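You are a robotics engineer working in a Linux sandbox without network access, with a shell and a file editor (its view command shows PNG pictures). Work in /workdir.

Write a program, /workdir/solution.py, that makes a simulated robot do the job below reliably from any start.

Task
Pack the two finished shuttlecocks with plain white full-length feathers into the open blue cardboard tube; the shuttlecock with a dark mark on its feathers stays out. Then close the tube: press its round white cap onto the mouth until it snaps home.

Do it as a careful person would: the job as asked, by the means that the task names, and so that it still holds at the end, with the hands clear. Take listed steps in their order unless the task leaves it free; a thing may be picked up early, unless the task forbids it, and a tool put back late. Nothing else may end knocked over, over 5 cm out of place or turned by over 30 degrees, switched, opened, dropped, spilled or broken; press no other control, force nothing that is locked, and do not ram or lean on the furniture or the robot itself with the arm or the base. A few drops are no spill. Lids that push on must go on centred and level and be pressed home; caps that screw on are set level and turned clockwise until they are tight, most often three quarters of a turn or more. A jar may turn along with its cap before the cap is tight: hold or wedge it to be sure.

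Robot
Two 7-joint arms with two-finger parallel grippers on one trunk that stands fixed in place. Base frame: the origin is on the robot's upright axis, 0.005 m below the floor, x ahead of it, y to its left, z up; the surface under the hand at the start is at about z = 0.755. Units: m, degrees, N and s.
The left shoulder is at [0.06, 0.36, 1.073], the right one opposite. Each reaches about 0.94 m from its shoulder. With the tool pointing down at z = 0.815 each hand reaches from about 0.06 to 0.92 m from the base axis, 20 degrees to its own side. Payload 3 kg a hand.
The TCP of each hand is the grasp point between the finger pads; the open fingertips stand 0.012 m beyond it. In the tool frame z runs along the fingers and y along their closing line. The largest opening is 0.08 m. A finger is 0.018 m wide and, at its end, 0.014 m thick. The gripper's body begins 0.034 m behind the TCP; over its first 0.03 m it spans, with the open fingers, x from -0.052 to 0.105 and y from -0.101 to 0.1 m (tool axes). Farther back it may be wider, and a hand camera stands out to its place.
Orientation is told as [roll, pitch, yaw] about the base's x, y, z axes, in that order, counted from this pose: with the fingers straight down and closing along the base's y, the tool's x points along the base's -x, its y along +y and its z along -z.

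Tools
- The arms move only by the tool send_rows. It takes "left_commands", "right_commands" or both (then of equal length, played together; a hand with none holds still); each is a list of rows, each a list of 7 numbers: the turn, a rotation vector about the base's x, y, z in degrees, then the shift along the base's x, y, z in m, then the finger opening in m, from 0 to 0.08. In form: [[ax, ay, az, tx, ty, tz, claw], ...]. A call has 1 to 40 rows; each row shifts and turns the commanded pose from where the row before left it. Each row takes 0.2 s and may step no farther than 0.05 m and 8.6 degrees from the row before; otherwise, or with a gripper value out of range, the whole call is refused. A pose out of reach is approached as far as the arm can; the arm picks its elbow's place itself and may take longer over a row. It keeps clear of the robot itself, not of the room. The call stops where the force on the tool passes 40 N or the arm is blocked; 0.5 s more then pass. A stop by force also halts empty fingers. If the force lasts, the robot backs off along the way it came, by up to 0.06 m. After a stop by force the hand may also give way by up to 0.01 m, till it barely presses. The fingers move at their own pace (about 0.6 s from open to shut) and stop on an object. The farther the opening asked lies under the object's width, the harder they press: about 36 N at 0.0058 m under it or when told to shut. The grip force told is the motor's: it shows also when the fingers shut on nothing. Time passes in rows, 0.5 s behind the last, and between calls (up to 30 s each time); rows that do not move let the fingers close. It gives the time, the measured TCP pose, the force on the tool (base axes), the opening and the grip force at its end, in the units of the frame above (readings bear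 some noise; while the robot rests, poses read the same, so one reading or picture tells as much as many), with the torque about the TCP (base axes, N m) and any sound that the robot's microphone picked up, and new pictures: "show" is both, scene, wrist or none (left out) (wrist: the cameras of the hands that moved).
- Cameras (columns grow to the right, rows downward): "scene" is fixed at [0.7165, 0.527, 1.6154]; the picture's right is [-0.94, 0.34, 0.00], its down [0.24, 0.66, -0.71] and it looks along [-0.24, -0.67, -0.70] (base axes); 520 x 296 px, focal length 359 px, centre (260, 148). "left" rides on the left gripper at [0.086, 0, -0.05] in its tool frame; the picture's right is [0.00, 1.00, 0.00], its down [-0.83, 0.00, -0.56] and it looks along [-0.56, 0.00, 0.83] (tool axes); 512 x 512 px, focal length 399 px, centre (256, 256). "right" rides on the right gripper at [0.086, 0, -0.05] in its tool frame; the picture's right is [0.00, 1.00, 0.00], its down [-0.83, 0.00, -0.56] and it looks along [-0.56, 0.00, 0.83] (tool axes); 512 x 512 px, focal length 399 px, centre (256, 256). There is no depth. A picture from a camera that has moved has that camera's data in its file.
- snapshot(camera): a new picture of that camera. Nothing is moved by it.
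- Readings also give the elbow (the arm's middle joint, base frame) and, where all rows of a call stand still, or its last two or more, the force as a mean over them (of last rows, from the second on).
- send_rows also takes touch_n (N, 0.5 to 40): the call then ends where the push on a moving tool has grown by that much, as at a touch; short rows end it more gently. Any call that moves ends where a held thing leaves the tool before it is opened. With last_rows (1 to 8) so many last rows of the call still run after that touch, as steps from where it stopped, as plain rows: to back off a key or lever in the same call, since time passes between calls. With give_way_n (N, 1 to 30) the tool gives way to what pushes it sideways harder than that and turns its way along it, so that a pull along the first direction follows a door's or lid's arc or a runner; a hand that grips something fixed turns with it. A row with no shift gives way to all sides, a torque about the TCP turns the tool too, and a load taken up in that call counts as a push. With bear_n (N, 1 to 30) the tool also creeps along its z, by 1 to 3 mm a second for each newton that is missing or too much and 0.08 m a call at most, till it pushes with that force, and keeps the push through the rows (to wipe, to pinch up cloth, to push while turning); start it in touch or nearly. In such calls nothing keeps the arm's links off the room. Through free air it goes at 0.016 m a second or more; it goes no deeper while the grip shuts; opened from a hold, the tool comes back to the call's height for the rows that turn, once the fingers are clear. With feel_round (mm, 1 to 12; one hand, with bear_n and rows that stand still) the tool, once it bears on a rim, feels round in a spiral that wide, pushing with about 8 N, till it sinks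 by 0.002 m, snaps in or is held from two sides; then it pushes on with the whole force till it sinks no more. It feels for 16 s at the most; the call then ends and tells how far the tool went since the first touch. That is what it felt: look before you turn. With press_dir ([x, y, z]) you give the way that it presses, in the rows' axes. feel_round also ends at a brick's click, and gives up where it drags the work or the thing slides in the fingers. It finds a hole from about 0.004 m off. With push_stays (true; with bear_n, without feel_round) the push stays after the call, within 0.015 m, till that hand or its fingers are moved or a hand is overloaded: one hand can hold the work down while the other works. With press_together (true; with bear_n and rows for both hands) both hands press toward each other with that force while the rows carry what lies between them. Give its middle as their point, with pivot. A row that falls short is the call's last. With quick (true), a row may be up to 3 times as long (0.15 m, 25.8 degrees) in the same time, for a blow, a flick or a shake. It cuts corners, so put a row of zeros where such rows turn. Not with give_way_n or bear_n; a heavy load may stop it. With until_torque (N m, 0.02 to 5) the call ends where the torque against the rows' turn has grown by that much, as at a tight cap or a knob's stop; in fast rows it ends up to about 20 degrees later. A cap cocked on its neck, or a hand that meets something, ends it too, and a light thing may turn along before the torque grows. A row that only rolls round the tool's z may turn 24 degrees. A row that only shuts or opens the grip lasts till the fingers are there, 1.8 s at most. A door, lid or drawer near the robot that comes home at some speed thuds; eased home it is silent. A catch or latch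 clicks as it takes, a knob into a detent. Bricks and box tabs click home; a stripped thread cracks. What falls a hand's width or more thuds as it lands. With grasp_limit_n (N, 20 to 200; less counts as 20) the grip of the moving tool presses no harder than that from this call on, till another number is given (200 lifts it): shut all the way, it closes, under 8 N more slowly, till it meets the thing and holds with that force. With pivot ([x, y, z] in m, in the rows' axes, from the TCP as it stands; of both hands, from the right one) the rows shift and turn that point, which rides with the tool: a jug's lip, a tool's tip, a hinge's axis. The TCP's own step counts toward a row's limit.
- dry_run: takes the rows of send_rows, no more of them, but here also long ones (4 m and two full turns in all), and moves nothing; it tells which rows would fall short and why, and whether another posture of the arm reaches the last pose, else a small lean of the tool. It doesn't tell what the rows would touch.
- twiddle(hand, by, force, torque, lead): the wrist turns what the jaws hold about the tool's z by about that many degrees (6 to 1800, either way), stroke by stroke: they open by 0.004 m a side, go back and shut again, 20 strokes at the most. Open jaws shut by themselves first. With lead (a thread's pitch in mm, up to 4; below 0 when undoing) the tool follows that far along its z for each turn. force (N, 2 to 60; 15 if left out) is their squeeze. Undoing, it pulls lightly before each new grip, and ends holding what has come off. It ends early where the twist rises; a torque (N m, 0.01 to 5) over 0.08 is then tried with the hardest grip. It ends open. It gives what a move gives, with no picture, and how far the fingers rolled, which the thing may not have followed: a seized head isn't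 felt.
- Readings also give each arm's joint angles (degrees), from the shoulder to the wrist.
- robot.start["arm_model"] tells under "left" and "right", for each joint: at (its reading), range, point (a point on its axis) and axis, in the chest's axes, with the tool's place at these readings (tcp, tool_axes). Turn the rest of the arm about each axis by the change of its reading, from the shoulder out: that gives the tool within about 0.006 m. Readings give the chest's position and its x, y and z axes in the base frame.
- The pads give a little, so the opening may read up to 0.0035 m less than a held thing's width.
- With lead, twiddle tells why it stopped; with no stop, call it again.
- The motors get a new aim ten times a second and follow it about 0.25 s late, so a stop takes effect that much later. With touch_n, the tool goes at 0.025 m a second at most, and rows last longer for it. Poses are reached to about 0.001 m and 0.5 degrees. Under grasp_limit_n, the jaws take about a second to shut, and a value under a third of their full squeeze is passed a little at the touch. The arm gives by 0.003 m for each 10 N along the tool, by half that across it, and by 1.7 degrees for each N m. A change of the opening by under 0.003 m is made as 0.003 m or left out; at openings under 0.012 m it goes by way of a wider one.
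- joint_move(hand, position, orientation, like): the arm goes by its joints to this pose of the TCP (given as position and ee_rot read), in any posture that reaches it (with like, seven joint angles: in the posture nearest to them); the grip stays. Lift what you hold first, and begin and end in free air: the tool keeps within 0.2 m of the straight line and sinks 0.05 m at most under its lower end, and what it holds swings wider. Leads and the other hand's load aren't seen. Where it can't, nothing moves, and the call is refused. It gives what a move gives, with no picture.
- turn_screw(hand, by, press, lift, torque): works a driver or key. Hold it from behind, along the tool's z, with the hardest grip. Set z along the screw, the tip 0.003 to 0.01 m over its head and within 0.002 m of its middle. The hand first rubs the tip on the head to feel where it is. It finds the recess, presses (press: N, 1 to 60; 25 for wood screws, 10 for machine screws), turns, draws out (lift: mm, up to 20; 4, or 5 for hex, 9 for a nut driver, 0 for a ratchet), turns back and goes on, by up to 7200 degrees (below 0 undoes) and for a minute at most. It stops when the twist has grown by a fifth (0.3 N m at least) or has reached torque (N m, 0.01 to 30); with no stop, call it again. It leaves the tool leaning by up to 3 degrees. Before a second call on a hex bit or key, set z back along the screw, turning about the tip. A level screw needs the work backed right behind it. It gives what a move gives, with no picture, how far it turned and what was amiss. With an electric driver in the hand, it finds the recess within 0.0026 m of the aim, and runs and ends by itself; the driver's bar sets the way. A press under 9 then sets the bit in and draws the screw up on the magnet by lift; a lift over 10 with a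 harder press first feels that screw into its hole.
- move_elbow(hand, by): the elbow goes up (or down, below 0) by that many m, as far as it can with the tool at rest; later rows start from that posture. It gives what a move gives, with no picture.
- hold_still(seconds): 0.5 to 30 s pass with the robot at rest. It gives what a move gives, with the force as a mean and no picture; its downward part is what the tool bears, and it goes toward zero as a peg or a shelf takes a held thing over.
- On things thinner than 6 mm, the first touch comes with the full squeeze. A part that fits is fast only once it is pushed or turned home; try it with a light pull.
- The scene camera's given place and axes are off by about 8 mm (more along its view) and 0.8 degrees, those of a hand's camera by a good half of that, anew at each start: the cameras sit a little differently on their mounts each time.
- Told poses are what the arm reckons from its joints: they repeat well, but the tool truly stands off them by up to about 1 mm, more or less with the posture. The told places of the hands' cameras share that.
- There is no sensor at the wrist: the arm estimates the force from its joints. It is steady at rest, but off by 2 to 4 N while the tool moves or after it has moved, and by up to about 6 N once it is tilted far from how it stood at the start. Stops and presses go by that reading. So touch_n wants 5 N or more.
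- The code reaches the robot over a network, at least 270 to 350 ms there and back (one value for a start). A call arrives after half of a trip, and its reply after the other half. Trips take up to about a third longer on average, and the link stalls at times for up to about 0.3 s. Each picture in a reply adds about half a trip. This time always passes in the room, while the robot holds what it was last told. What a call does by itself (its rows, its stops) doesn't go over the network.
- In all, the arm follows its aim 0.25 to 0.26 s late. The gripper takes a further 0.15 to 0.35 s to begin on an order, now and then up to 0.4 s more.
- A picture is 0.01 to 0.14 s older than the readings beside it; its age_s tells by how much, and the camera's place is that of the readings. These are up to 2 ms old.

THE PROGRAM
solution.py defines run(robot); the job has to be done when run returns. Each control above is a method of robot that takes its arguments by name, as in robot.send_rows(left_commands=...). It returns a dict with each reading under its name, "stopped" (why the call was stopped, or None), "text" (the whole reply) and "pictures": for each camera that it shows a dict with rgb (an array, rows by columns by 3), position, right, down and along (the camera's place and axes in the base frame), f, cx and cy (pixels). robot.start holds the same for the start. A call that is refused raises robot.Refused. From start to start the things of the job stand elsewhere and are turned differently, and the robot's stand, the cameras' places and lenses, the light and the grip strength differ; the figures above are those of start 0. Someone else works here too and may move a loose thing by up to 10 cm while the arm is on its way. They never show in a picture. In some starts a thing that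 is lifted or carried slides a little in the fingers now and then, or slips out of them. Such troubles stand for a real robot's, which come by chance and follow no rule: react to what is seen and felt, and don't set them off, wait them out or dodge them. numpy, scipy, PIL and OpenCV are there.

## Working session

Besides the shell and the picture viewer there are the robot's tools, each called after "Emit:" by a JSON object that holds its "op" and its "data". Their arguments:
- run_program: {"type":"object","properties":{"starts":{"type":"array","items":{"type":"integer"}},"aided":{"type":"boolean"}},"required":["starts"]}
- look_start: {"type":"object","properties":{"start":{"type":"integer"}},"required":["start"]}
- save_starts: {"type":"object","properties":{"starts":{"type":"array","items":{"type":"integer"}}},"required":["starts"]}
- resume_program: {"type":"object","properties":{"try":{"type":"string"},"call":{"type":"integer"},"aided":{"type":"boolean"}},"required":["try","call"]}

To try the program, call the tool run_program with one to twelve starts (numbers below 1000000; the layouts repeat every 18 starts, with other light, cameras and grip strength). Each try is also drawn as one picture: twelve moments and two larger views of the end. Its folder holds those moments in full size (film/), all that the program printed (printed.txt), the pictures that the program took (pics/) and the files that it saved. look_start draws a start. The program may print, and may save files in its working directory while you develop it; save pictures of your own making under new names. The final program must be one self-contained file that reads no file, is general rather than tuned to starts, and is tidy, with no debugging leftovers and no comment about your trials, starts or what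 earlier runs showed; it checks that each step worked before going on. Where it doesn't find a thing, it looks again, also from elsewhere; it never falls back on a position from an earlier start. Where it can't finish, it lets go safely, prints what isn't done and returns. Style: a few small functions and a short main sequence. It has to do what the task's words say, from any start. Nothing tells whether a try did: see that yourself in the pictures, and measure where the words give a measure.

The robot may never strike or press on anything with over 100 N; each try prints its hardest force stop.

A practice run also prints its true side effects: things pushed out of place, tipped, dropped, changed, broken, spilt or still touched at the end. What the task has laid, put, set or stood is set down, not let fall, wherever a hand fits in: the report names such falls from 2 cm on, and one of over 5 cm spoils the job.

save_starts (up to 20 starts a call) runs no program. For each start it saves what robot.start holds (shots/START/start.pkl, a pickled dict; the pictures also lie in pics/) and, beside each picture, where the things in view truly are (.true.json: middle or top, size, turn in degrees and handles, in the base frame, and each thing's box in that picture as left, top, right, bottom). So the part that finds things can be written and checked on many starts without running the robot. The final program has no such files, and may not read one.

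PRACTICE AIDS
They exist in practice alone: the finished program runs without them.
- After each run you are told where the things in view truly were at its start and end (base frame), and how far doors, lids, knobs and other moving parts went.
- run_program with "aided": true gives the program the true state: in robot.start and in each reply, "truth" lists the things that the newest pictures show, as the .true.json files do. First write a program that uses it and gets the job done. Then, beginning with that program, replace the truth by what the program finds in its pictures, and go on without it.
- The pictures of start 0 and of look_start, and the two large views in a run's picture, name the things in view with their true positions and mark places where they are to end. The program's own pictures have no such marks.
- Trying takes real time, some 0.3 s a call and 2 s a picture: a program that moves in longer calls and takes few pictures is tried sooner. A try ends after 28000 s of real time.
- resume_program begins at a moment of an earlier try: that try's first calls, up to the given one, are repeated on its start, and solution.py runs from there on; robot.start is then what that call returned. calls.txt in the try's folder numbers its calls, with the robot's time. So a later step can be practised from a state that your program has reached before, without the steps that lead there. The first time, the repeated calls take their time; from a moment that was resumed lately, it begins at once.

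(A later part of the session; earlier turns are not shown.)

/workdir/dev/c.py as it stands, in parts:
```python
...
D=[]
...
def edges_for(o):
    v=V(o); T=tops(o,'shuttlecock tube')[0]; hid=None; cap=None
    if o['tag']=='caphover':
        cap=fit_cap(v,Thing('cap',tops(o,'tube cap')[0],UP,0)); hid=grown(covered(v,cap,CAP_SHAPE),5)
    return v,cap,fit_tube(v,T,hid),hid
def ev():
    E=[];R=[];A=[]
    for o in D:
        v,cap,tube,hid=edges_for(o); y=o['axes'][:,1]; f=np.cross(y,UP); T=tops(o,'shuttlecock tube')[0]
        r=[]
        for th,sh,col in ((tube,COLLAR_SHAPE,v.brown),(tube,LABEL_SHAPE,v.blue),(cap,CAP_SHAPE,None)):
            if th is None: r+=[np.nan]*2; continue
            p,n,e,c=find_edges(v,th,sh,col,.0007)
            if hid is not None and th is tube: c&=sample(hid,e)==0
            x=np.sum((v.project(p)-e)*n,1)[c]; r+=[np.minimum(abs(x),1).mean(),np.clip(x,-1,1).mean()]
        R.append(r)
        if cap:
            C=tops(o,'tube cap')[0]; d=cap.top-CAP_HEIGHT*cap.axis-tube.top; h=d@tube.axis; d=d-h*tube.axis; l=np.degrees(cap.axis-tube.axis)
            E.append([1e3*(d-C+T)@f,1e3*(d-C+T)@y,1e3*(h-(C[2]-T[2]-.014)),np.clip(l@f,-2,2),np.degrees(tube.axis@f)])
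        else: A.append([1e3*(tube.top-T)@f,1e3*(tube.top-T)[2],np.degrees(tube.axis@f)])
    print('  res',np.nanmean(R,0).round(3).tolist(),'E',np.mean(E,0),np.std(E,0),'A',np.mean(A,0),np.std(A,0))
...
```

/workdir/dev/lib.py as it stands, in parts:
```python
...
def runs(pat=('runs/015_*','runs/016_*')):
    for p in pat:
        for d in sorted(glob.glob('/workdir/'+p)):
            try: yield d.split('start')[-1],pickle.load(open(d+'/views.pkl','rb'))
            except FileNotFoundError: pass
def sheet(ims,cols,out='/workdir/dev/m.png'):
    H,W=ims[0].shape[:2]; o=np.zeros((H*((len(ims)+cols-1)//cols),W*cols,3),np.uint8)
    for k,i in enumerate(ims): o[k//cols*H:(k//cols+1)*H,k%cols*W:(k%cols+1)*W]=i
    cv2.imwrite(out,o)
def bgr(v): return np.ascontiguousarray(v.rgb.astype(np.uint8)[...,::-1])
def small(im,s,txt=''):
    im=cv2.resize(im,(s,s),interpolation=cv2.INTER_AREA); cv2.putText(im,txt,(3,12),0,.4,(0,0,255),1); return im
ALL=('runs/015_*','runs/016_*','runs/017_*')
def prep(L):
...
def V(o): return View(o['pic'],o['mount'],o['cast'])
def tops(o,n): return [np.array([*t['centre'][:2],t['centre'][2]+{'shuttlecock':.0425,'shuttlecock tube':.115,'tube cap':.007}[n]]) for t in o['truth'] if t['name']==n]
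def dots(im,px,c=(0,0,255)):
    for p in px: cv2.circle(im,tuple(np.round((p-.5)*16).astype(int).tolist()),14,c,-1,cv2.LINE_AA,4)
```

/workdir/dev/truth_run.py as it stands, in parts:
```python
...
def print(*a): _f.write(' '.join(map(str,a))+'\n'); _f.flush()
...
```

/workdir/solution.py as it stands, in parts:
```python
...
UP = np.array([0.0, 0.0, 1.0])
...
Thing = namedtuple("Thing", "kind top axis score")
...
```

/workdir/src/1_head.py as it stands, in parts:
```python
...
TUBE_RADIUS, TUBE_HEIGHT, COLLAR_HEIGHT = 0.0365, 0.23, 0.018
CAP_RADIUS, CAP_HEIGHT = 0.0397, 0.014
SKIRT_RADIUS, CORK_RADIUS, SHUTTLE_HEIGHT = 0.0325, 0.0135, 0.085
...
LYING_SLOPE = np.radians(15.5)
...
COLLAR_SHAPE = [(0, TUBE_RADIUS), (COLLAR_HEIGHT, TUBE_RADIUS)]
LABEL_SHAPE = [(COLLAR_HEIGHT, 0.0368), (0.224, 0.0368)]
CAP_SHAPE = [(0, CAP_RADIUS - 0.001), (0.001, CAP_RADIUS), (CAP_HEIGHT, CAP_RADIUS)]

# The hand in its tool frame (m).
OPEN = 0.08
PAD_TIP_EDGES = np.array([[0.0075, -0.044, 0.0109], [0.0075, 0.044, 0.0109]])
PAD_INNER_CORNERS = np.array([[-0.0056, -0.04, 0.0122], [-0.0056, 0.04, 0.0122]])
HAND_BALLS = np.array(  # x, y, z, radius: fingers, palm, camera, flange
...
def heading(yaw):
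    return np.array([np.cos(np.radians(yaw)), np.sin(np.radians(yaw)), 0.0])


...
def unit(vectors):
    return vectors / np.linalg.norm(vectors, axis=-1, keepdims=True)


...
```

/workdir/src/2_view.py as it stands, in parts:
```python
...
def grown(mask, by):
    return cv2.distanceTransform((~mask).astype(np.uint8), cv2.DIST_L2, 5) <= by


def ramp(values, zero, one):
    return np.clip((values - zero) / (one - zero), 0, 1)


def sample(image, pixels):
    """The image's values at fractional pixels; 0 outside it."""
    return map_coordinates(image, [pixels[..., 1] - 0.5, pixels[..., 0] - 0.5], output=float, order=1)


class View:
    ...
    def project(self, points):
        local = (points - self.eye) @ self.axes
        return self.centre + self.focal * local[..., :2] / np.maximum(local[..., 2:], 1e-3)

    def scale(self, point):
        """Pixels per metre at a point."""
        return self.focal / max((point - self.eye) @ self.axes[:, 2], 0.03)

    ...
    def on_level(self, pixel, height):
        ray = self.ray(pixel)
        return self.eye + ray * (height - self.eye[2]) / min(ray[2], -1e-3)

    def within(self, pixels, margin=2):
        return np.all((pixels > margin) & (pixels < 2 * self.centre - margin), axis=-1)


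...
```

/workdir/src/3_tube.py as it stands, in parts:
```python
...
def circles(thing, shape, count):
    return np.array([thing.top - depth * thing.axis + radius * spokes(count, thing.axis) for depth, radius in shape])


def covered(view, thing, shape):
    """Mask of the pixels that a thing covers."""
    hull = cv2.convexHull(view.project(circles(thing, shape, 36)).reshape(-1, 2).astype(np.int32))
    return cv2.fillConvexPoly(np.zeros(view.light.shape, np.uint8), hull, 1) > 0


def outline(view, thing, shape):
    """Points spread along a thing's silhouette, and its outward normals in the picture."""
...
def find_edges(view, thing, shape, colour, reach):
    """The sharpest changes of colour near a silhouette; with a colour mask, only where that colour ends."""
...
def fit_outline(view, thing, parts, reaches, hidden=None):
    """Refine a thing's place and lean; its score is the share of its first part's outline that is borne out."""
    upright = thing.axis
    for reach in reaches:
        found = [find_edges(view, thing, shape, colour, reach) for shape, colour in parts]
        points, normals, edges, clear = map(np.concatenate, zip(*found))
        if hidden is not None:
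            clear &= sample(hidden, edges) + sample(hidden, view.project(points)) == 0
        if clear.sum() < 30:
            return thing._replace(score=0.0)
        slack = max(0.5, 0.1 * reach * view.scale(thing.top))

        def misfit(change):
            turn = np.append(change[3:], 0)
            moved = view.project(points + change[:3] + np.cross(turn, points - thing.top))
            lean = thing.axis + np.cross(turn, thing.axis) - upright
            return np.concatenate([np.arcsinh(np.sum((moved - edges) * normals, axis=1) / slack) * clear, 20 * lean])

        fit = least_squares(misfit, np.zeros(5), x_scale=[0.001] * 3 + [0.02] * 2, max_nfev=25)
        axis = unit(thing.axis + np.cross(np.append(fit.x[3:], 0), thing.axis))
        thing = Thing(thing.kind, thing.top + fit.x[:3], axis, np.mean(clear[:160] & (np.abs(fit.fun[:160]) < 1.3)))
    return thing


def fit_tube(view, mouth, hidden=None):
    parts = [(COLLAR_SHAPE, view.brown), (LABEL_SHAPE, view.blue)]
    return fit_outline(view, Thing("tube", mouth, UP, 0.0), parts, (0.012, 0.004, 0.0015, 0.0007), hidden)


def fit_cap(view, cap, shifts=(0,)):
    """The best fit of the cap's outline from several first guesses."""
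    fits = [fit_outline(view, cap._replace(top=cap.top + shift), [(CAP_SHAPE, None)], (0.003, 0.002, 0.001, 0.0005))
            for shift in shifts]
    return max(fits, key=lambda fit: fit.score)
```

View /workdir/dev/m.png

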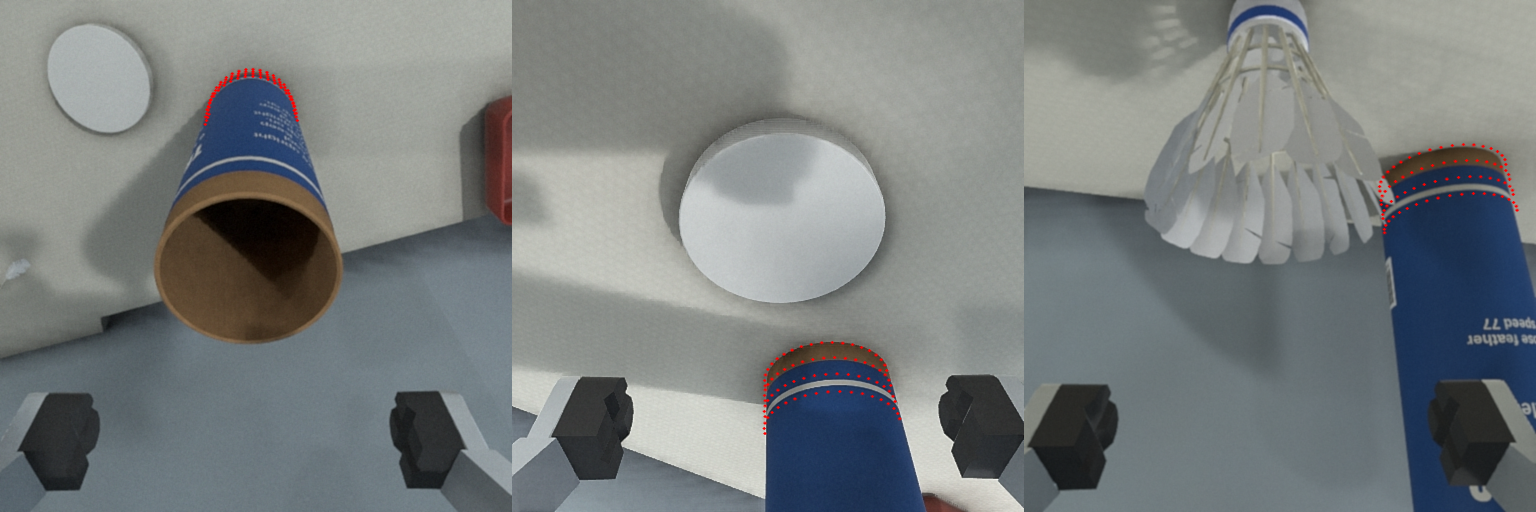

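```bash
cd /workdir && python3 - <<'EOF'
t=open('src/3_tube.py').read()
t=t.replace("""        if hidden is not None:
""","""        clear &= (thing.top - points) @ thing.axis < LABEL_DEPTH - 0.001
        if hidden is not None:
""")
open('src/3_tube.py','w').write(t)
h=open('src/1_head.py').read()
h=h.replace("LABEL_SHAPE = [(COLLAR_HEIGHT, 0.0368), (0.224, 0.0368)]","LABEL_SHAPE = [(COLLAR_HEIGHT, LABEL_RADIUS), (LABEL_DEPTH, LABEL_RADIUS)]").replace("CAP_RADIUS, CAP_HEIGHT =","LABEL_RADIUS, LABEL_DEPTH = 0.0368, 0.19\nCAP_RADIUS, CAP_HEIGHT =")
open('src/1_head.py','w').write(h)
EOF
cat > dev/d.py <<'EOF'
__name__='x'; exec(open('/workdir/dev/c.py').read())
for rc,r,ch in ((.0365,.0368,.018),(.0365,.0367,.018),(.0365,.0366,.018),(.0365,.0365,.018),(.0365,.0367,.0183),(.0365,.0367,.0177)):
    LABEL_SHAPE=[(ch,r),(.19,r)]; COLLAR_SHAPE=[(0,rc),(ch,rc)]; print(rc,r,ch); ev()
LABEL_SHAPE=[(.018,.0367),(.19,.0367)]; COLLAR_SHAPE=[(0,.0365),(.018,.0365)]
for R,b,H in ((.0397,.0005,.014),(.0397,.0015,.014),(.0397,.001,.0137),(.0397,.001,.0143),(.0395,.001,.014),(.0399,.001,.014)):
    CAP_SHAPE=[(0,R-b),(b,R),(H,R)]; print(R,b,H); ev()
EOF
time python3 dev/d.py
```

```text
0.0365 0.0368 0.018
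  res [0.318, -0.083, 0.508, 0.041, 0.207, 0.005] E [ 0.82 -0.08 -0.9   1.03 -1.64] [0.9  0.41 1.82 0.99 1.91] A [-0.26 -0.81 -1.19] [0.42 0.59 0.82]
0.0365 0.0367 0.018
  res [0.302, -0.06, 0.498, 0.01, 0.207, 0.005] E [ 0.91 -0.09 -1.07  0.99 -1.67] [0.94 0.42 1.88 1.01 2.11] A [-0.27 -0.75 -1.06] [0.43 0.59 0.83]
0.0365 0.0366 0.018
  res [0.287, -0.041, 0.499, -0.01, 0.207, 0.005] E [ 0.95 -0.09 -1.12  0.92 -1.56] [0.88 0.41 1.76 1.03 2.1 ] A [-0.27 -0.69 -0.91] [0.43 0.58 0.75]
0.0365 0.0365 0.018
  res [0.278, -0.02, 0.51, -0.04, 0.207, 0.005] E [ 0.98 -0.09 -1.14  0.84 -1.44] [0.86 0.41 1.67 1.05 2.11] A [-0.27 -0.66 -0.84] [0.43 0.59 0.79]
0.0365 0.0367 0.0183
  res [0.304, -0.064, 0.496, 0.012, 0.207, 0.005] E [ 0.9  -0.08 -1.34  1.   -1.62] [0.88 0.4  1.78 1.02 1.94] A [-0.16 -0.78 -0.98] [0.42 0.6  0.87]
0.0365 0.0367 0.0177
  res [0.312, -0.051, 0.508, 0.01, 0.207, 0.005] E [ 0.92 -0.08 -0.79  0.98 -1.72] [0.94 0.42 1.86 1.01 2.19] A [-0.39 -0.73 -1.18] [0.42 0.58 0.83]
0.0397 0.0005 0.014
  res [0.303, -0.061, 0.498, 0.01, 0.284, -0.02] E [ 1.1  -0.08 -1.39  1.01 -1.67] [0.9  0.41 1.88 1.01 2.09] A [-0.27 -0.75 -1.06] [0.43 0.59 0.83]
0.0397 0.0015 0.014
  res [0.302, -0.06, 0.5, 0.01, 0.27, -0.015] E [ 0.81 -0.08 -0.82  0.92 -1.72] [0.95 0.42 1.83 1.05 2.16] A [-0.27 -0.75 -1.06] [0.43 0.59 0.83]
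0.0397 0.001 0.0137
  res [0.301, -0.061, 0.5, 0.011, 0.212, -0.004] E [ 0.87 -0.08 -1.17  0.83 -1.72] [0.94 0.42 1.87 1.08 2.16] A [-0.27 -0.75 -1.06] [0.43 0.59 0.83]
0.0397 0.001 0.0143
  res [0.302, -0.061, 0.498, 0.01, 0.244, 0.007] E [ 0.99 -0.08 -1.02  1.12 -1.67] [0.9  0.41 1.84 0.96 2.09] A [-0.27 -0.75 -1.06] [0.43 0.59 0.83]
0.0395 0.001 0.014
  res [0.302, -0.06, 0.498, 0.01, 0.213, 0.009] E [ 0.47 -0.08 -0.83  1.02 -1.67] [0.95 0.42 1.83 1.   2.11] A [-0.27 -0.75 -1.06] [0.43 0.59 0.83]
0.0399 0.001 0.014
  res [0.302, -0.06, 0.499, 0.011, 0.204, 0.007] E [ 1.35 -0.09 -1.32  0.95 -1.67] [0.92 0.42 1.92 1.03 2.11] A [-0.27 -0.75 -1.06] [0.43 0.59 0.83]
real	1m13.212s
user	1m13.253s
sys	0m0.232s
```

```bash
cd /workdir && cat > dev/d.py <<'EOF'
__name__='x'; exec(open('/workdir/dev/c.py').read())
ims=[]
for o in (D[2],D[8],D[24],D[42]):
    v,cap,tube,hid=edges_for(o); print(np.degrees(tube.axis))
    im=cv2.resize(bgr(v),None,fx=3,fy=3,interpolation=cv2.INTER_CUBIC)
    for sh,col in ((COLLAR_SHAPE,v.brown),(LABEL_SHAPE,v.blue)):
        p,n,e,c=find_edges(v,tube,sh,col,.0015); c&=sample(hid,e)==0
        dots(im,3*v.project(p),(0,255,0)); dots(im,3*e[c])
    ims.append(im[60:860,330:1230])
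sheet(ims,2)
EOF
time python3 dev/d.py
```

```text
[-3.86 -0.75 57.16]
[-4.42 -2.25 57.08]
[-1.48  0.1  57.28]
[-2.16  0.06 57.25]
real	0m5.415s
user	0m5.392s
sys	0m0.348s
```

View /workdir/dev/m.png

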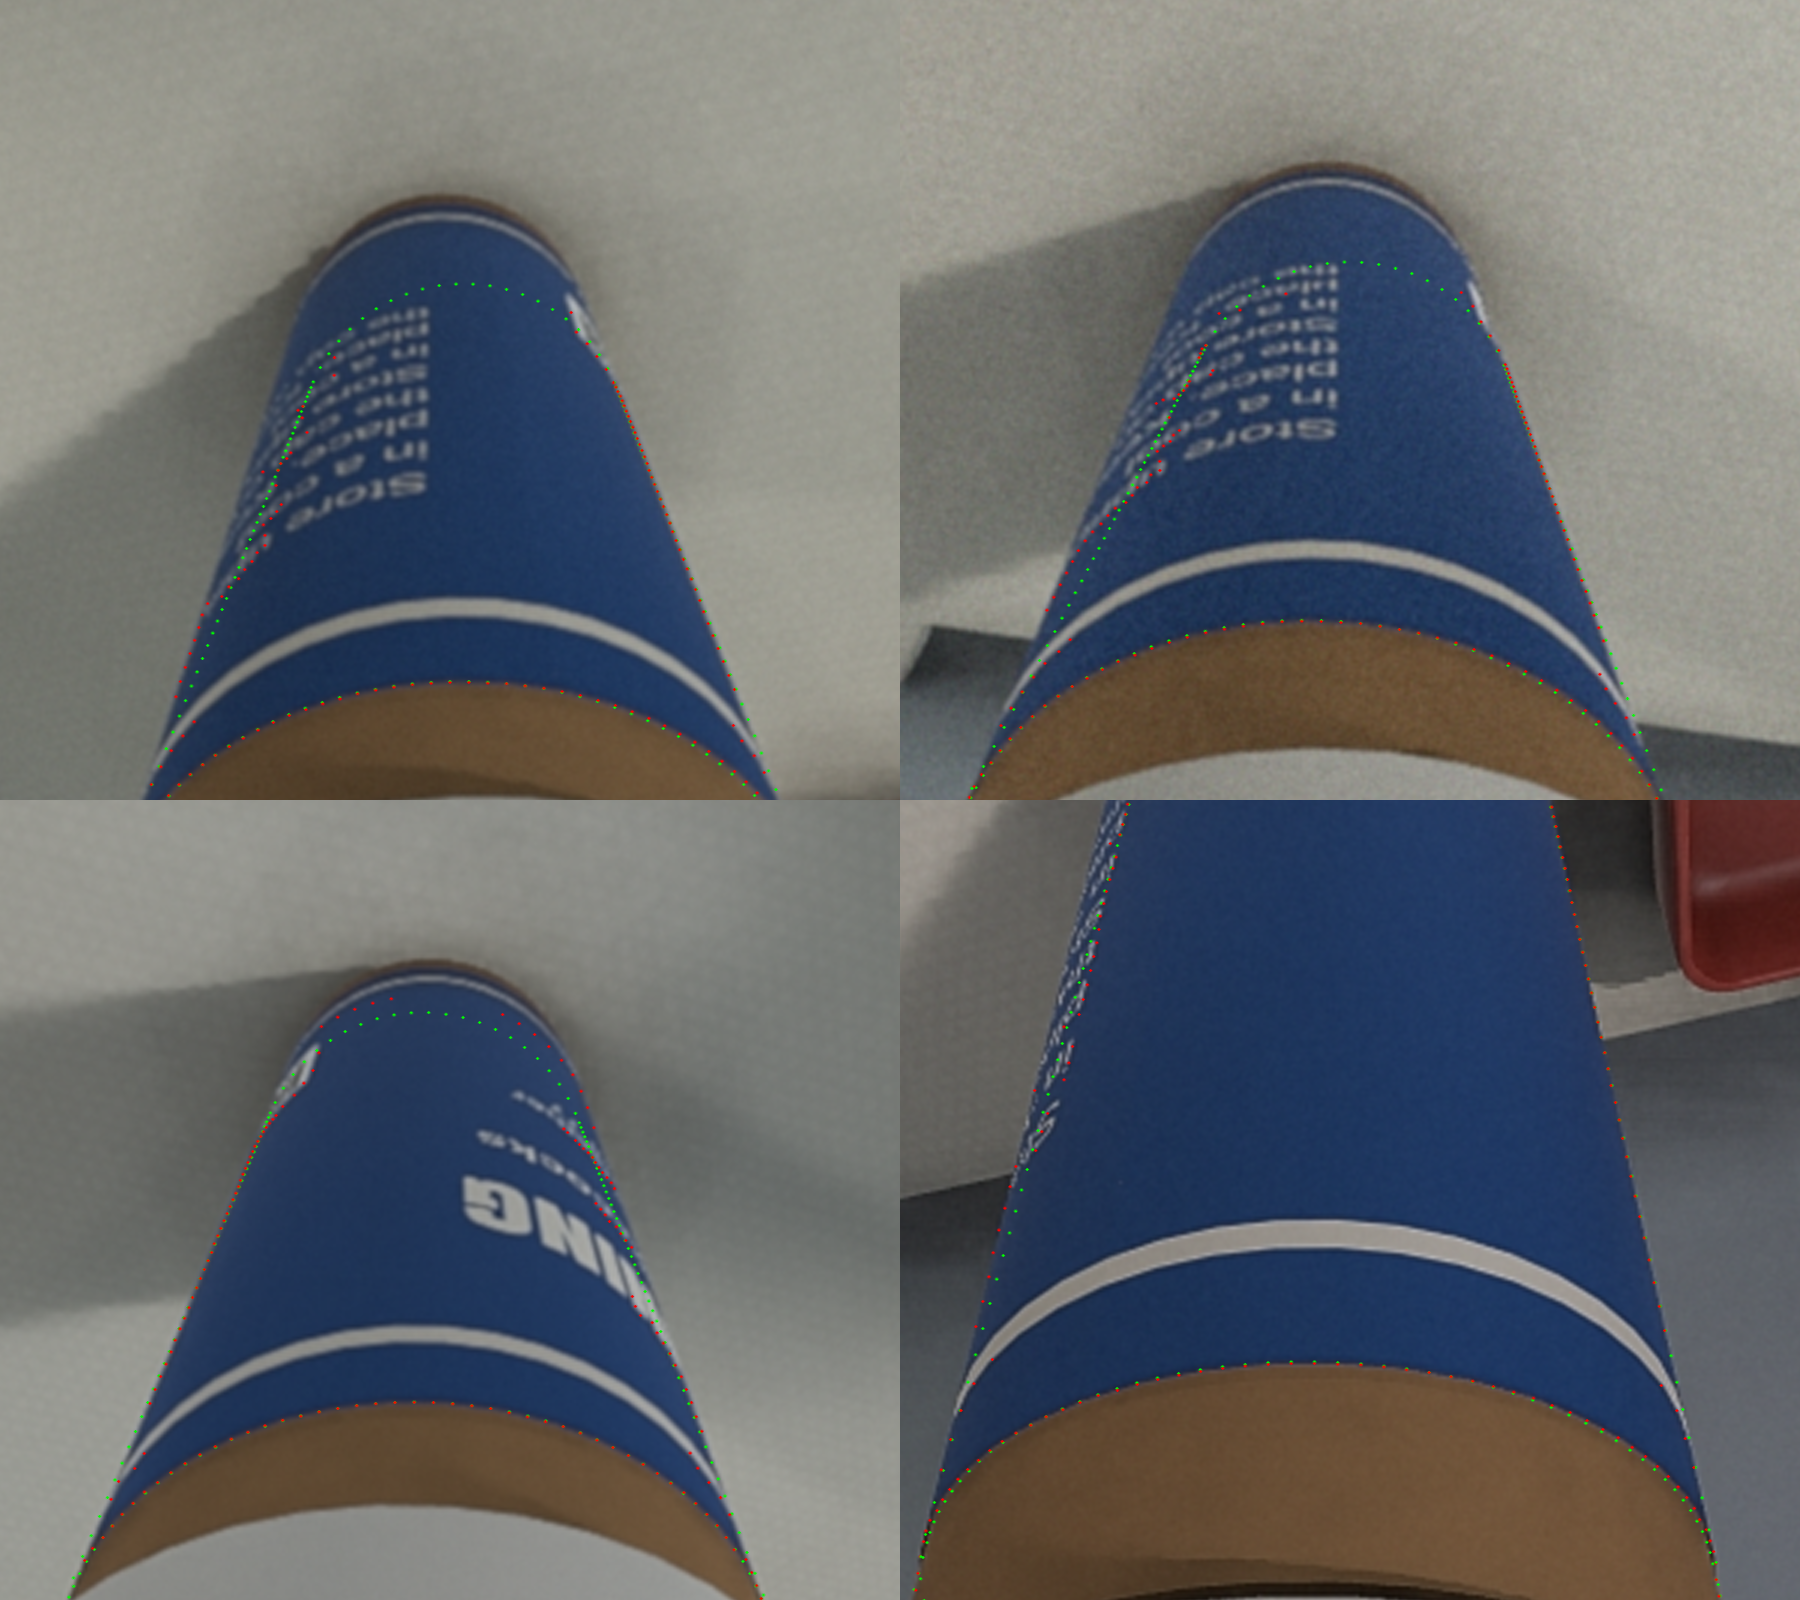

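```bash
cd /workdir && python3 - <<'EOF'
t=open('src/3_tube.py').read()
t=t.replace("""        clear &= (thing.top - points) @ thing.axis < LABEL_DEPTH - 0.001
""","").replace("parts = [(COLLAR_SHAPE, view.brown), (LABEL_SHAPE, view.blue)]","parts = [(COLLAR_SHAPE, view.brown)] + [(band, view.blue) for band in LABEL_BANDS]")
t=t.replace("    upright = thing.axis\n","    upright, stiffness = thing.axis, 200 if thing.kind == \"tube\" else 20\n").replace("* clear, 20 * lean]","* clear, stiffness * lean]")
open('src/3_tube.py','w').write(t)
h=open('src/1_head.py').read()
h=h.replace("LABEL_SHAPE = [(COLLAR_HEIGHT, LABEL_RADIUS), (LABEL_DEPTH, LABEL_RADIUS)]","LABEL_BANDS = [[(upper, LABEL_RADIUS), (lower, LABEL_RADIUS)] for upper, lower in ((0.018, 0.03), (0.19, 0.202))]").replace("LABEL_RADIUS, LABEL_DEPTH = 0.0368, 0.19","LABEL_RADIUS = 0.0368")
open('src/1_head.py','w').write(h)
c=open('dev/c.py').read().replace("(tube,LABEL_SHAPE,v.blue)","(tube,LABEL_BANDS[0],v.blue),(tube,LABEL_BANDS[-1],v.blue)")
open('dev/c.py','w').write(c)
EOF
cat > dev/d.py <<'EOF'
__name__='x'; exec(open('/workdir/dev/c.py').read())
for r,a,b in ((.0368,.029,.202),(.0368,.03,.202),(.0368,.031,.202),(.0368,.032,.202),(.0368,.03,.204)):
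    LABEL_BANDS=[[(.018,r),(a,r)],[(.19,r),(b,r)]]; print(r,a,b); ev()
EOF
time python3 dev/d.py
```

```text
0.0368 0.029 0.202
  res [0.262, -0.01, 0.35, 0.071, 0.482, -0.128, 0.207, 0.005] E [ 0.29 -0.12  0.15  0.25 -0.15] [0.64 0.36 0.92 0.72 0.73] A [-0.18 -0.45 -0.17] [0.47 0.48 0.31]
0.0368 0.03 0.202
  res [0.409, -0.338, 0.626, 0.613, 0.491, -0.136, 0.207, 0.005] E [-0.01 -0.12  0.37  0.38 -0.28] [0.8  0.36 1.09 0.71 0.69] A [ 0.   -0.58 -0.23] [0.45 0.47 0.39]
0.0368 0.031 0.202
  res [0.376, -0.299, 0.918, 0.901, 0.494, -0.131, 0.207, 0.005] E [ 0.01 -0.13  0.33  0.46 -0.39] [0.77 0.38 1.13 0.82 0.83] A [-0.02 -0.58 -0.27] [0.44 0.45 0.43]
0.0368 0.032 0.202
  res [0.358, -0.255, 0.93, 0.91, 0.499, -0.148, 0.207, 0.005] E [-0.01 -0.13  0.39  0.43 -0.33] [0.68 0.38 1.01 0.78 0.75] A [-0.05 -0.58 -0.33] [0.43 0.44 0.61]
0.0368 0.03 0.204
  res [0.4, -0.33, 0.61, 0.599, 0.508, -0.159, 0.207, 0.005] E [ 0.08 -0.12  0.21  0.46 -0.36] [0.78 0.36 1.06 0.7  0.66] A [-0.01 -0.6  -0.28] [0.44 0.47 0.36]<string>:21: RuntimeWarning: Mean of empty slice.
numpy/_core/_methods.py:144: RuntimeWarning: invalid value encountered in scalar divide
  ret = ret.dtype.type(ret / rcount)

real	0m38.621s
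user	0m38.573s
sys	0m0.350s
```

```bash
cd /workdir && cat > dev/d.py <<'EOF'
from lib import *
from scipy.signal import find_peaks
for s,L in runs(ALL):
    prep(L)
    for o in L:
        if o['tag']=='after' and s in('1','9','109','16','106','6') :
            v=V(o); T=tops(o,'shuttlecock tube')[0]
            t=fit_outline(v,Thing('tube',T,UP,0),[(COLLAR_SHAPE,v.brown)],(.004,.001,.001)); lo,hi=-.002,.045
        elif o['tag']=='capnear':
            v=V(o); T=tops(o,'shuttlecock tube')[0]; t=Thing('',T,UP,0); lo,hi=.19,.235
            if not v.within(v.project(T-.2*UP)) or v.scale(T-.22*UP)<1400: continue
        else: continue
        d=np.arange(lo,hi,.00005); n=v.eye-t.top; n=unit(n-t.axis*(n@t.axis))
        px=v.project(t.top+.0367*n-d[:,None]*t.axis)
        g=np.linalg.norm([gaussian_filter1d(sample(v.rgb[...,k],px),5,order=1) for k in range(3)],axis=0)
        print(s,o['tag'],d[find_peaks(g,height=g.max()*.2)[0]]*1e3)
EOF
time python3 dev/d.py
```

```text
1 after [17.6 21.5]
1 after [17.6  20.65]
5 capnear [203.3  206.45 218.1  230.  ]
9 after [17.6  29.6  33.05 40.35]
9 after [17.6  29.55 33.1  37.25]
12 capnear [201.3 204.3 216.1 227.8]
14 capnear [204.05 207.35 219.15 230.9 ]
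15 capnear [203.4  206.85 218.3  230.1 ]
16 after [-1.   17.65 29.5  32.9 ]
16 after [-1.2  17.4  29.65 32.75]
3 capnear [203.6 207.  218.5 230.5]
4 capnear [204.05 207.5  219.35 231.2 ]
6 after [-1.4  17.45 29.55 32.65]
6 after [-1.4  17.35 29.25 32.85]
6 capnear [203.25 206.55 218.05 230.15]
102 capnear [202.75 206.2  217.5  229.3 ]
104 capnear [201.8  204.95 216.55 228.65]
105 capnear [202.95 206.35 217.8  229.75]
106 after [-1.05 17.7  29.55 32.95]
106 after [-0.95 17.45 29.45 33.  ]
107 capnear [204.25 207.65 219.5  231.45]
109 after [17.7  22.55]
109 after [17.55 21.65]
111 capnear [202.8  206.35 217.5  229.5 ]
112 capnear [201.9  205.3  216.65 228.3 ]
real	0m5.637s
user	0m5.774s
sys	0m0.205s
```

```bash
cd /workdir && sed -i 's/200 if thing.kind == "tube"/STIFF if thing.kind == "tube"/' src/3_tube.py && cat > dev/d.py <<'EOF'
import warnings; warnings.simplefilter('ignore')
__name__='x'; exec(open('/workdir/dev/c.py').read())
for STIFF in (200,1000):
  for r in (.0368,.0367):
    for bands in (((.018,.0295),(.19,.203)),((.018,.0295),),((.018,.0295),(.033,.06))):
        LABEL_BANDS=[[(a,r),(b,r)] for a,b in bands]; print(STIFF,r,bands); ev()
EOF
time python3 dev/d.py
```

```text
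200 0.0368 ((0.018, 0.0295), (0.19, 0.203))
  res [0.307, -0.187, 0.356, 0.317, 0.496, -0.15, 0.207, 0.005] E [ 0.17 -0.13  0.19  0.33 -0.24] [0.7  0.35 0.96 0.69 0.66] A [-0.08 -0.53 -0.22] [0.46 0.48 0.34]
200 0.0368 ((0.018, 0.0295),)
  res [0.267, -0.146, 0.24, 0.207, 0.24, 0.207, 0.207, 0.005] E [ 0.28 -0.13  0.1   0.69 -0.58] [0.4  0.35 0.48 0.81 0.48] A [-0.13 -0.68 -0.67] [0.45 0.52 0.3 ]
200 0.0368 ((0.018, 0.0295), (0.033, 0.06))
  res [0.325, -0.221, 0.374, 0.354, 0.537, -0.126, 0.207, 0.005] E [-0.35 -0.13  1.07 -0.    0.16] [0.55 0.37 0.66 0.73 0.49] A [-0.11 -0.51 -0.2 ] [0.46 0.52 0.33]
200 0.0367 ((0.018, 0.0295), (0.19, 0.203))
  res [0.257, -0.103, 0.248, 0.189, 0.498, -0.16, 0.207, 0.005] E [ 0.25 -0.12  0.14  0.24 -0.11] [0.48 0.35 0.54 0.61 0.36] A [-0.14 -0.47 -0.17] [0.47 0.48 0.32]
200 0.0367 ((0.018, 0.0295),)
  res [0.233, -0.088, 0.174, 0.103, 0.174, 0.103, 0.207, 0.005] E [ 0.25 -0.13  0.17  0.38 -0.25] [0.41 0.35 0.49 0.77 0.48] A [-0.19 -0.59 -0.53] [0.46 0.52 0.31]
200 0.0367 ((0.018, 0.0295), (0.033, 0.06))
  res [0.286, -0.153, 0.275, 0.236, 0.534, -0.114, 0.207, 0.005] E [-0.24 -0.13  0.92 -0.15  0.31] [0.51 0.36 0.58 0.7  0.5 ] A [-0.17 -0.43 -0.09] [0.47 0.52 0.32]
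1000 0.0368 ((0.018, 0.0295), (0.19, 0.203))
  res [0.337, -0.227, 0.327, 0.301, 0.525, -0.13, 0.207, 0.005] E [-0.07 -0.13  0.63  0.23 -0.09] [0.58 0.35 0.67 0.62 0.21] A [-0.06 -0.52 -0.12] [0.5  0.51 0.2 ]
1000 0.0368 ((0.018, 0.0295),)
  res [0.35, -0.239, 0.323, 0.298, 0.323, 0.298, 0.207, 0.005] E [-0.21 -0.13  0.88  0.18 -0.04] [0.52 0.36 0.57 0.7  0.04] A [-0.06 -0.51 -0.1 ] [0.5  0.51 0.07]
1000 0.0368 ((0.018, 0.0295), (0.033, 0.06))
  res [0.342, -0.227, 0.361, 0.342, 0.555, -0.102, 0.207, 0.005] E [-0.25 -0.13  0.96  0.12  0.02] [0.53 0.35 0.58 0.68 0.07] A [-0.08 -0.49 -0.07] [0.5  0.51 0.11]
1000 0.0367 ((0.018, 0.0295), (0.19, 0.203))
  res [0.286, -0.127, 0.228, 0.173, 0.531, -0.134, 0.207, 0.005] E [ 0.13 -0.13  0.37  0.23 -0.09] [0.52 0.35 0.55 0.62 0.22] A [-0.13 -0.46 -0.09] [0.5 0.5 0.2]
1000 0.0367 ((0.018, 0.0295),)
  res [0.297, -0.135, 0.227, 0.176, 0.227, 0.176, 0.207, 0.005] E [ 0.04 -0.13  0.53  0.16 -0.02] [0.48 0.35 0.47 0.7  0.05] A [-0.13 -0.46 -0.08] [0.5  0.5  0.06]
1000 0.0367 ((0.018, 0.0295), (0.033, 0.06))
  res [0.296, -0.125, 0.261, 0.22, 0.561, -0.132, 0.207, 0.005] E [-0.02 -0.13  0.65  0.09  0.05] [0.51 0.35 0.5  0.68 0.08] A [-0.15 -0.42 -0.04] [0.5  0.51 0.1 ]
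real	1m19.065s
user	1m18.952s
sys	0m0.387s
```

```bash
cd /workdir && python3 - <<'EOF'
t=open('src/3_tube.py').read()
t=t.replace("parts = [(COLLAR_SHAPE, view.brown)] + [(band, view.blue) for band in LABEL_BANDS]","parts = [(COLLAR_SHAPE, view.brown), (BAND_SHAPE, view.blue)]").replace("STIFF","200")
open('src/3_tube.py','w').write(t)
h=open('src/1_head.py').read()
h=h.replace("LABEL_BANDS = [[(upper, LABEL_RADIUS), (lower, LABEL_RADIUS)] for upper, lower in ((0.018, 0.03), (0.19, 0.202))]","BAND_SHAPE = [(COLLAR_HEIGHT, 0.03665), (0.0295, 0.03665)]").replace("LABEL_RADIUS = 0.0368\n","").replace("0.0397, 0.014","0.0396, 0.014")
open('src/1_head.py','w').write(h)
EOF
cat > dev/c.py <<'EOF'
from lib import *
S=[];F=[]
for s,L in runs(ALL):
    prep(L); out=[]
    for o in L:
        if o['tag'] in('capover','caphover','captouch'):
            v=V(o); y=o['axes'][:,1]; f=np.cross(y,UP)
            C,T=tops(o,'tube cap')[0],tops(o,'shuttlecock tube')[0]
            cap=fit_cap(v,Thing('cap',C,UP,0)); tube=fit_tube(v,T,grown(covered(v,cap,CAP_SHAPE),5))
            d=cap.top-CAP_HEIGHT*cap.axis-tube.top; h=d@tube.axis; d=d-h*tube.axis; l=np.degrees(cap.axis-tube.axis)
            out.append((np.array([d@f,d@y,h])*1e3,np.array([o['tcp']@f,o['tcp']@y,o['tcp'][2]])*1e3,C[2]-T[2],o['tcp'],f,y))
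    a,b=out[:2]; m=b[3]-a[3]; F.append(b[0]-a[0]-1e3*np.array([m@b[4],m@b[5],m[2]])); S.append(out[-1][0])
    print(s,[(x[0][:2].round(1).tolist(),'IN' if z[2]<.006 else '-') for x,z in zip(out[1::2],out[2::2])],'seated',S[-1].round(1))
print(np.mean(S,0),np.std(S,0),np.mean(F,0),np.std(F,0))
EOF
python3 dev/c.py
```

```text
1 [([-1.1, 0.8], '-'), ([-0.9, 0.6], 'IN')] seated [-0.2  0.2 -9.1]
13 [([-1.2, 0.8], '-'), ([0.4, 0.6], 'IN')] seated [-0.3  0.1 -9. ]
5 [([0.2, 0.2], 'IN')] seated [-0.3 -0.3 -8.8]
9 [([0.3, 0.3], '-'), ([-1.1, -0.0], '-'), ([-0.1, -0.1], 'IN')] seated [-0.1 -0.1 -8.5]
0 [([0.1, 0.8], '-'), ([-0.7, 0.5], '-'), ([0.3, -0.1], 'IN')] seated [-0.2  0.2 -8.6]
10 [([0.4, -1.0], '-'), ([-0.6, -0.3], 'IN')] seated [-0.3 -0.4 -9. ]
11 [([-0.1, -0.8], '-'), ([-0.3, -0.1], 'IN')] seated [ 0.   0.2 -8.8]
12 [([0.3, -0.5], 'IN')] seated [-0.4 -0.5 -8.7]
14 [([-0.9, 0.4], 'IN')] seated [-0.5 -0.4 -8.9]
15 [([1.2, -0.6], '-'), ([-0.2, -0.4], 'IN')] seated [-0.2 -0.4 -8.8]
16 [([0.2, 0.4], 'IN')] seated [ 0.4  0.1 -9.3]
2 [([0.3, -0.7], '-'), ([-1.5, 0.2], '-'), ([-0.7, 0.6], 'IN')] seated [-0.2  0.4 -8.7]
3 [([-0.2, -0.4], 'IN')] seated [-0.1 -0.3 -8.9]
4 [([0.1, 0.2], 'IN')] seated [-0.2  0.2 -9. ]
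6 [([-0.9, -0.6], 'IN')] seated [-0.5 -0.1 -8.9]
8 [([-0.6, -0.6], 'IN')] seated [ 0.1  0.1 -9.2]
101 [([-0.2, 0.2], 'IN')] seated [ 0.1  0.  -8.9]
102 [([-0.0, -1.0], '-'), ([-1.4, 0.3], '-'), ([-0.3, -0.1], 'IN')] seated [ 0.   0.1 -8.8]
103 [([-0.2, 0.1], 'IN')] seated [ 0.  -0.2 -9. ]
104 [([-0.7, -1.1], '-'), ([-0.3, 0.4], 'IN')] seated [-0.3  0.3 -8.7]
105 [([-0.4, -0.4], 'IN')] seated [-0.2 -0.1 -8.9]
106 [([-0.1, 0.2], 'IN')] seated [-0.2  0.3 -8.9]
107 [([0.5, 0.0], 'IN')] seated [ 0.1  0.1 -8. ]
108 [([0.5, -0.0], '-'), ([-0.5, 0.2], 'IN')] seated [-0.3  0.2 -9.1]
109 [([-0.2, -0.6], '-'), ([-1.0, -0.4], '-'), ([-1.4, -0.1], '-'), ([-0.2, -0.6], '-'), ([-0.6, -0.3], 'IN')] seated [ 0.  -0.2 -9.1]
110 [([-0.1, -0.1], 'IN')] seated [-0.1 -0.2 -8.6]
111 [([-0.9, -0.4], 'IN')] seated [-0.5  0.1 -8.4]
112 [([-0.5, 0.0], 'IN')] seated [-0.5  0.2 -8.6]
[-0.17 -0.01 -8.82] [0.21 0.25 0.27] [ 0.06  0.12 -0.29] [0.47 0.35 0.85]
```

```bash
cd /workdir && python3 - <<'EOF'
h=open('src/1_head.py').read()
h=h.replace("0.0396, 0.014","0.0397, 0.014").replace("""(CAP_HEIGHT, CAP_RADIUS)]
""","""(CAP_HEIGHT, CAP_RADIUS)]
CAP_FACE = [(0, radius) for radius in (0.012, 0.022, 0.03, 0.035, 0.038)]
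SHUTTLE_SHAPE = [(0.001, SKIRT_RADIUS), (0.073, CORK_RADIUS), (0.083, 0.007)]
FEATHERS = [(depth, SKIRT_RADIUS - 0.35 * depth) for depth in (0.003, 0.007, 0.013, 0.02, 0.027)]
CORK_BAND = [(0.0655, CORK_RADIUS)]
""")
open('src/1_head.py','w').write(h)
EOF
cat > src/4_white.py <<'EOF'
# ---------------------------------------------------------------- finding the cap and the shuttlecocks

def white_pixels(view, thing):
    return view.project(circles(thing, CAP_FACE if thing.kind == "cap" else FEATHERS, 37)).reshape(-1, 2)


def match(view, thing, reach):
    """Slide a thing over the bench to where the picture is white on it and not white round it."""
    scale = view.scale(thing.top)
    points, normals = outline(view, thing, CAP_SHAPE[:2] if thing.kind == "cap" else SHUTTLE_SHAPE)
    around = view.project(points) + normals * scale * np.resize([0.001, 0.003, 0.006], (len(points), 1))
    shifts = np.mgrid[-1:1:17j, -1:1:17j].T.reshape(-1, 1, 2) * reach * scale
    scores = sample(view.white, white_pixels(view, thing) + shifts).mean(1) - sample(view.white, around + shifts).mean(1)
    top = view.on_level(view.project(thing.top) + shifts[scores.argmax(), 0], thing.top[2])
    return thing._replace(top=top, score=scores.max())


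def roughness(view, thing):
    """How much the brightness varies over a thing: little on the cap, much on feathers."""
    blurred = cv2.GaussianBlur(view.light, (0, 0), 0.0015 * view.scale(thing.top) + 1)
    return np.median(sample(np.abs(view.light / blurred - 1), white_pixels(view, thing)))


def band_seen(view, thing):
    """The share of the cork's blue band that shows where it should."""
    band = circles(thing, CORK_BAND, 36)[0]
    band = band[np.argsort(np.linalg.norm(band - view.eye, axis=1))[:12]]
    return sample(grown(view.tint > 0.3, 0.002 * view.scale(thing.top)), view.project(band)).mean()


def guesses_at(view, pixel, bench):
    """The cap, a standing shuttlecock and lying ones, each put where it would show at a pixel."""
    yield Thing("cap", view.on_level(pixel, bench + CAP_HEIGHT), UP, 0.0)
    yield Thing("standing", view.on_level(pixel, bench + SHUTTLE_HEIGHT - 0.018) + 0.018 * UP, UP, 0.0)
    for yaw in range(0, 360, 30):
        axis = heading(yaw) * np.cos(LYING_SLOPE) + UP * np.sin(LYING_SLOPE)
        yield Thing("lying", view.on_level(pixel, bench + 0.0265) + 0.018 * axis, axis, 0.0)


def white_spots(view, bench):
    """Pixels at the middle of white patches of about a shuttlecock's size."""
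    grid = np.stack(np.meshgrid(np.arange(0.2, 1.0, 0.004), np.arange(-0.8, 0.8, 0.004), [bench + 0.04]), -1)[:, :, 0]
    pixels = view.project(grid)
    white = sample(view.white, pixels)
    spots = cv2.GaussianBlur(white, (0, 0), 6) - cv2.GaussianBlur(white, (0, 0), 14)
    return pixels[(spots == maximum_filter(spots, 9)) & (spots > 0.12)]


EOF
cat > dev/e.py <<'EOF'
from lib import *
rows=[]
for s,L in runs(ALL):
    prep(L); cap0=tops([o for o in L if o['tag']=='capnear'][0],'tube cap')[0]
    for k,o in enumerate(L):
        if o['tag'] not in ('start','survey','near','capnear','after'): continue
        v=V(o); T=tops(o,'shuttlecock tube')[0] if o['truth'] else tops(L[2],'shuttlecock tube')[0]; bench=T[2]-.23
        tr=[('standing',p) for p in tops(o if o['truth'] else L[2],'shuttlecock') if np.linalg.norm((p-T)[:2])>.03]+[('cap',cap0)]
        t0=time.time(); hit=set()
        for p in white_spots(v,bench):
            ms=[match(v,g,.025) for g in guesses_at(v,p,bench)]
            best={k:match(v,match(v,max((m for m in ms if m.kind==k),key=lambda m:m.score),.008),.003) for k in ('cap','standing','lying')}
            lab='none'; err=np.zeros(2)
            for i,(kind,q) in enumerate(tr):
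                if np.linalg.norm(best[kind].top-q)<.025: lab=kind; err=(best[kind].top-q)[:2]*1e3; hit.add(i)
            w=best[lab] if lab!='none' else max(best.values(),key=lambda m:m.score)
            rows.append(dict(s=s,k=k,tag=o['tag'],lab=lab,err=err,sc=np.array([m.score for m in best.values()]),rough=roughness(v,w)*100,band=band_seen(v,w),top=w.top,vis=v.within(white_pixels(v,w)).mean(),px=v.project(w.top),fit=fit_cap(v,best['cap']).score if best['cap'].score>.35 else 0))
        for i,(kind,q) in enumerate(tr):
            w=Thing(kind,q,UP,0)
            if i not in hit and v.within(white_pixels(v,w)).all(): print('missed',s,k,o['tag'],kind,v.project(q))
print(time.time()-t0)
pickle.dump(rows,open('dev/rows.pkl','wb'))
EOF
time python3 dev/e.py; cat > dev/f.py <<'EOF'
from lib import *
R=pickle.load(open('dev/rows.pkl','rb'))
for far in (1,0):
  for lab in ('cap','standing','none'):
    r=[x for x in R if x['lab']==lab and (x['vis']==1 or lab=='none') and (x['tag'] in('start','survey'))==far]
    print(far,lab,len(r))
    for key in ('sc','rough','band','fit','err'):
        print('   ',key,np.percentile([np.abs(x[key]) for x in r],[0,5,50,95,100],axis=0).T.round(2).tolist())
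EOF
python3 dev/f.py
```

```text
missed 1 7 near standing [248.2  225.11]
missed 9 4 near standing [241.54 339.68]
missed 0 2 survey standing [ 50.4  267.15]
missed 11 7 near standing [264.14 248.63]
missed 15 2 survey standing [340.81 192.78]
missed 16 2 survey standing [ 58.64 384.91]
missed 2 7 near standing [245.03 280.78]
missed 6 3 survey standing [472.51 354.07]
missed 6 7 near standing [251.55 246.13]
missed 101 7 near standing [253.27 277.89]
missed 105 7 near cap [357.26 448.76]
missed 106 2 survey standing [ 54.1  384.87]
missed 108 0 start standing [ 95.35 114.94]
missed 108 2 survey standing [ 51.64 259.68]
missed 109 7 near standing [260.   209.81]
missed 110 7 near standing [262.58 293.04]
0.3700549602508545
1 cap 67
    sc [[0.5, 0.54, 0.75, 0.92, 0.93], [0.49, 0.51, 0.67, 0.83, 0.87], [0.37, 0.41, 0.57, 0.73, 0.73]]
    rough [0.14, 0.18, 0.38, 0.58, 0.65]
    band [0.0, 0.0, 0.0, 0.0, 0.0]
    fit [0.67, 0.72, 1.0, 1.0, 1.0]
    err [[0.05, 0.18, 1.97, 5.13, 6.85], [0.0, 0.1, 1.25, 3.87, 4.72]]
1 standing 106
    sc [[0.27, 0.34, 0.41, 0.48, 0.51], [0.34, 0.41, 0.59, 0.76, 0.85], [0.37, 0.46, 0.53, 0.57, 0.62]]
    rough [0.87, 1.03, 1.41, 2.07, 2.59]
    band [0.0, 0.0, 0.0, 0.0, 0.0]
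    fit [0.0, 0.0, 0.64, 0.74, 0.84]
    err [[0.02, 0.04, 1.31, 4.68, 8.3], [0.01, 0.06, 1.23, 4.04, 6.2]]
1 none 1177
    sc [[0.09, 0.18, 0.31, 0.43, 0.59], [0.08, 0.17, 0.33, 0.48, 0.69], [0.16, 0.31, 0.48, 0.69, 0.78]]
    rough [0.04, 0.16, 0.62, 2.37, 4.48]
    band [0.0, 0.0, 0.0, 0.0, 1.0]
    fit [0.0, 0.0, 0.0, 0.39, 0.56]
    err [[0.0, 0.0, 0.0, 0.0, 0.0], [0.0, 0.0, 0.0, 0.0, 0.0]]
0 cap 38
    sc [[0.64, 0.68, 0.79, 0.96, 0.98], [0.0, 0.12, 0.25, 0.62, 0.64], [0.46, 0.47, 0.66, 0.87, 0.9]]
    rough [0.17, 0.19, 0.45, 0.76, 0.85]
    band [0.0, 0.0, 0.0, 0.0, 0.0]
    fit [0.71, 0.74, 0.94, 0.99, 1.0]
    err [[0.02, 0.1, 0.84, 2.43, 2.62], [0.03, 0.08, 0.58, 2.16, 2.26]]
0 standing 52
    sc [[0.32, 0.35, 0.41, 0.45, 0.49], [0.39, 0.44, 0.62, 0.73, 0.79], [0.44, 0.47, 0.51, 0.55, 0.56]]
    rough [2.07, 2.31, 3.31, 4.53, 4.93]
    band [0.0, 0.0, 0.93, 1.0, 1.0]
    fit [0.0, 0.13, 0.35, 0.41, 0.46]
    err [[0.03, 0.15, 1.53, 8.61, 11.95], [0.0, 0.02, 0.81, 4.37, 17.12]]
0 none 500
    sc [[0.09, 0.16, 0.28, 0.44, 0.55], [0.0, 0.16, 0.32, 0.53, 0.68], [0.13, 0.27, 0.45, 0.68, 0.82]]
    rough [0.1, 0.18, 0.55, 2.56, 8.17]
    band [0.0, 0.0, 0.0, 0.0, 1.0]
    fit [0.0, 0.0, 0.0, 0.28, 0.67]
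    err [[0.0, 0.0, 0.0, 0.0, 0.0], [0.0, 0.0, 0.0, 0.0, 0.0]]
real	3m29.283s
user	3m28.629s
sys	0m0.288s
```

```bash
cd /workdir && cat > dev/d.py <<'EOF'
from lib import *
ims=[]
def cm(x,a,b): return cv2.applyColorMap((ramp(x,a,b)*255).astype(np.uint8),cv2.COLORMAP_TURBO)
for s,L in runs(('runs/016_start15','runs/016_start0','runs/016_start10','runs/016_start2')):
    prep(L); o=L[7 if s=='2' else 2]; v=V(o)
    sm=np.log(cv2.GaussianBlur(v.rgb,(0,0),1.5)+4); pink=sm[...,0]-sm[...,1]; pink-=np.median(pink[np.abs(v.tint)<.01])
    g=np.log(v.rgb.mean(2)+4); k=1 if s!='2' else 2
    d=np.abs(cv2.GaussianBlur(g,(0,0),.9*k)-cv2.GaussianBlur(g,(0,0),1.8*k))
    r=cv2.medianBlur((np.clip(d*4000,0,255)).astype(np.uint8),8*k+1)/40
    ims+=[small(x,430,s) for x in (bgr(v),cm(v.tint,-.04,.2),cm(pink,-.06,.12),cm(r,0,2))]
sheet(ims,4)
EOF
python3 dev/d.py
```

```text
(no output)
```

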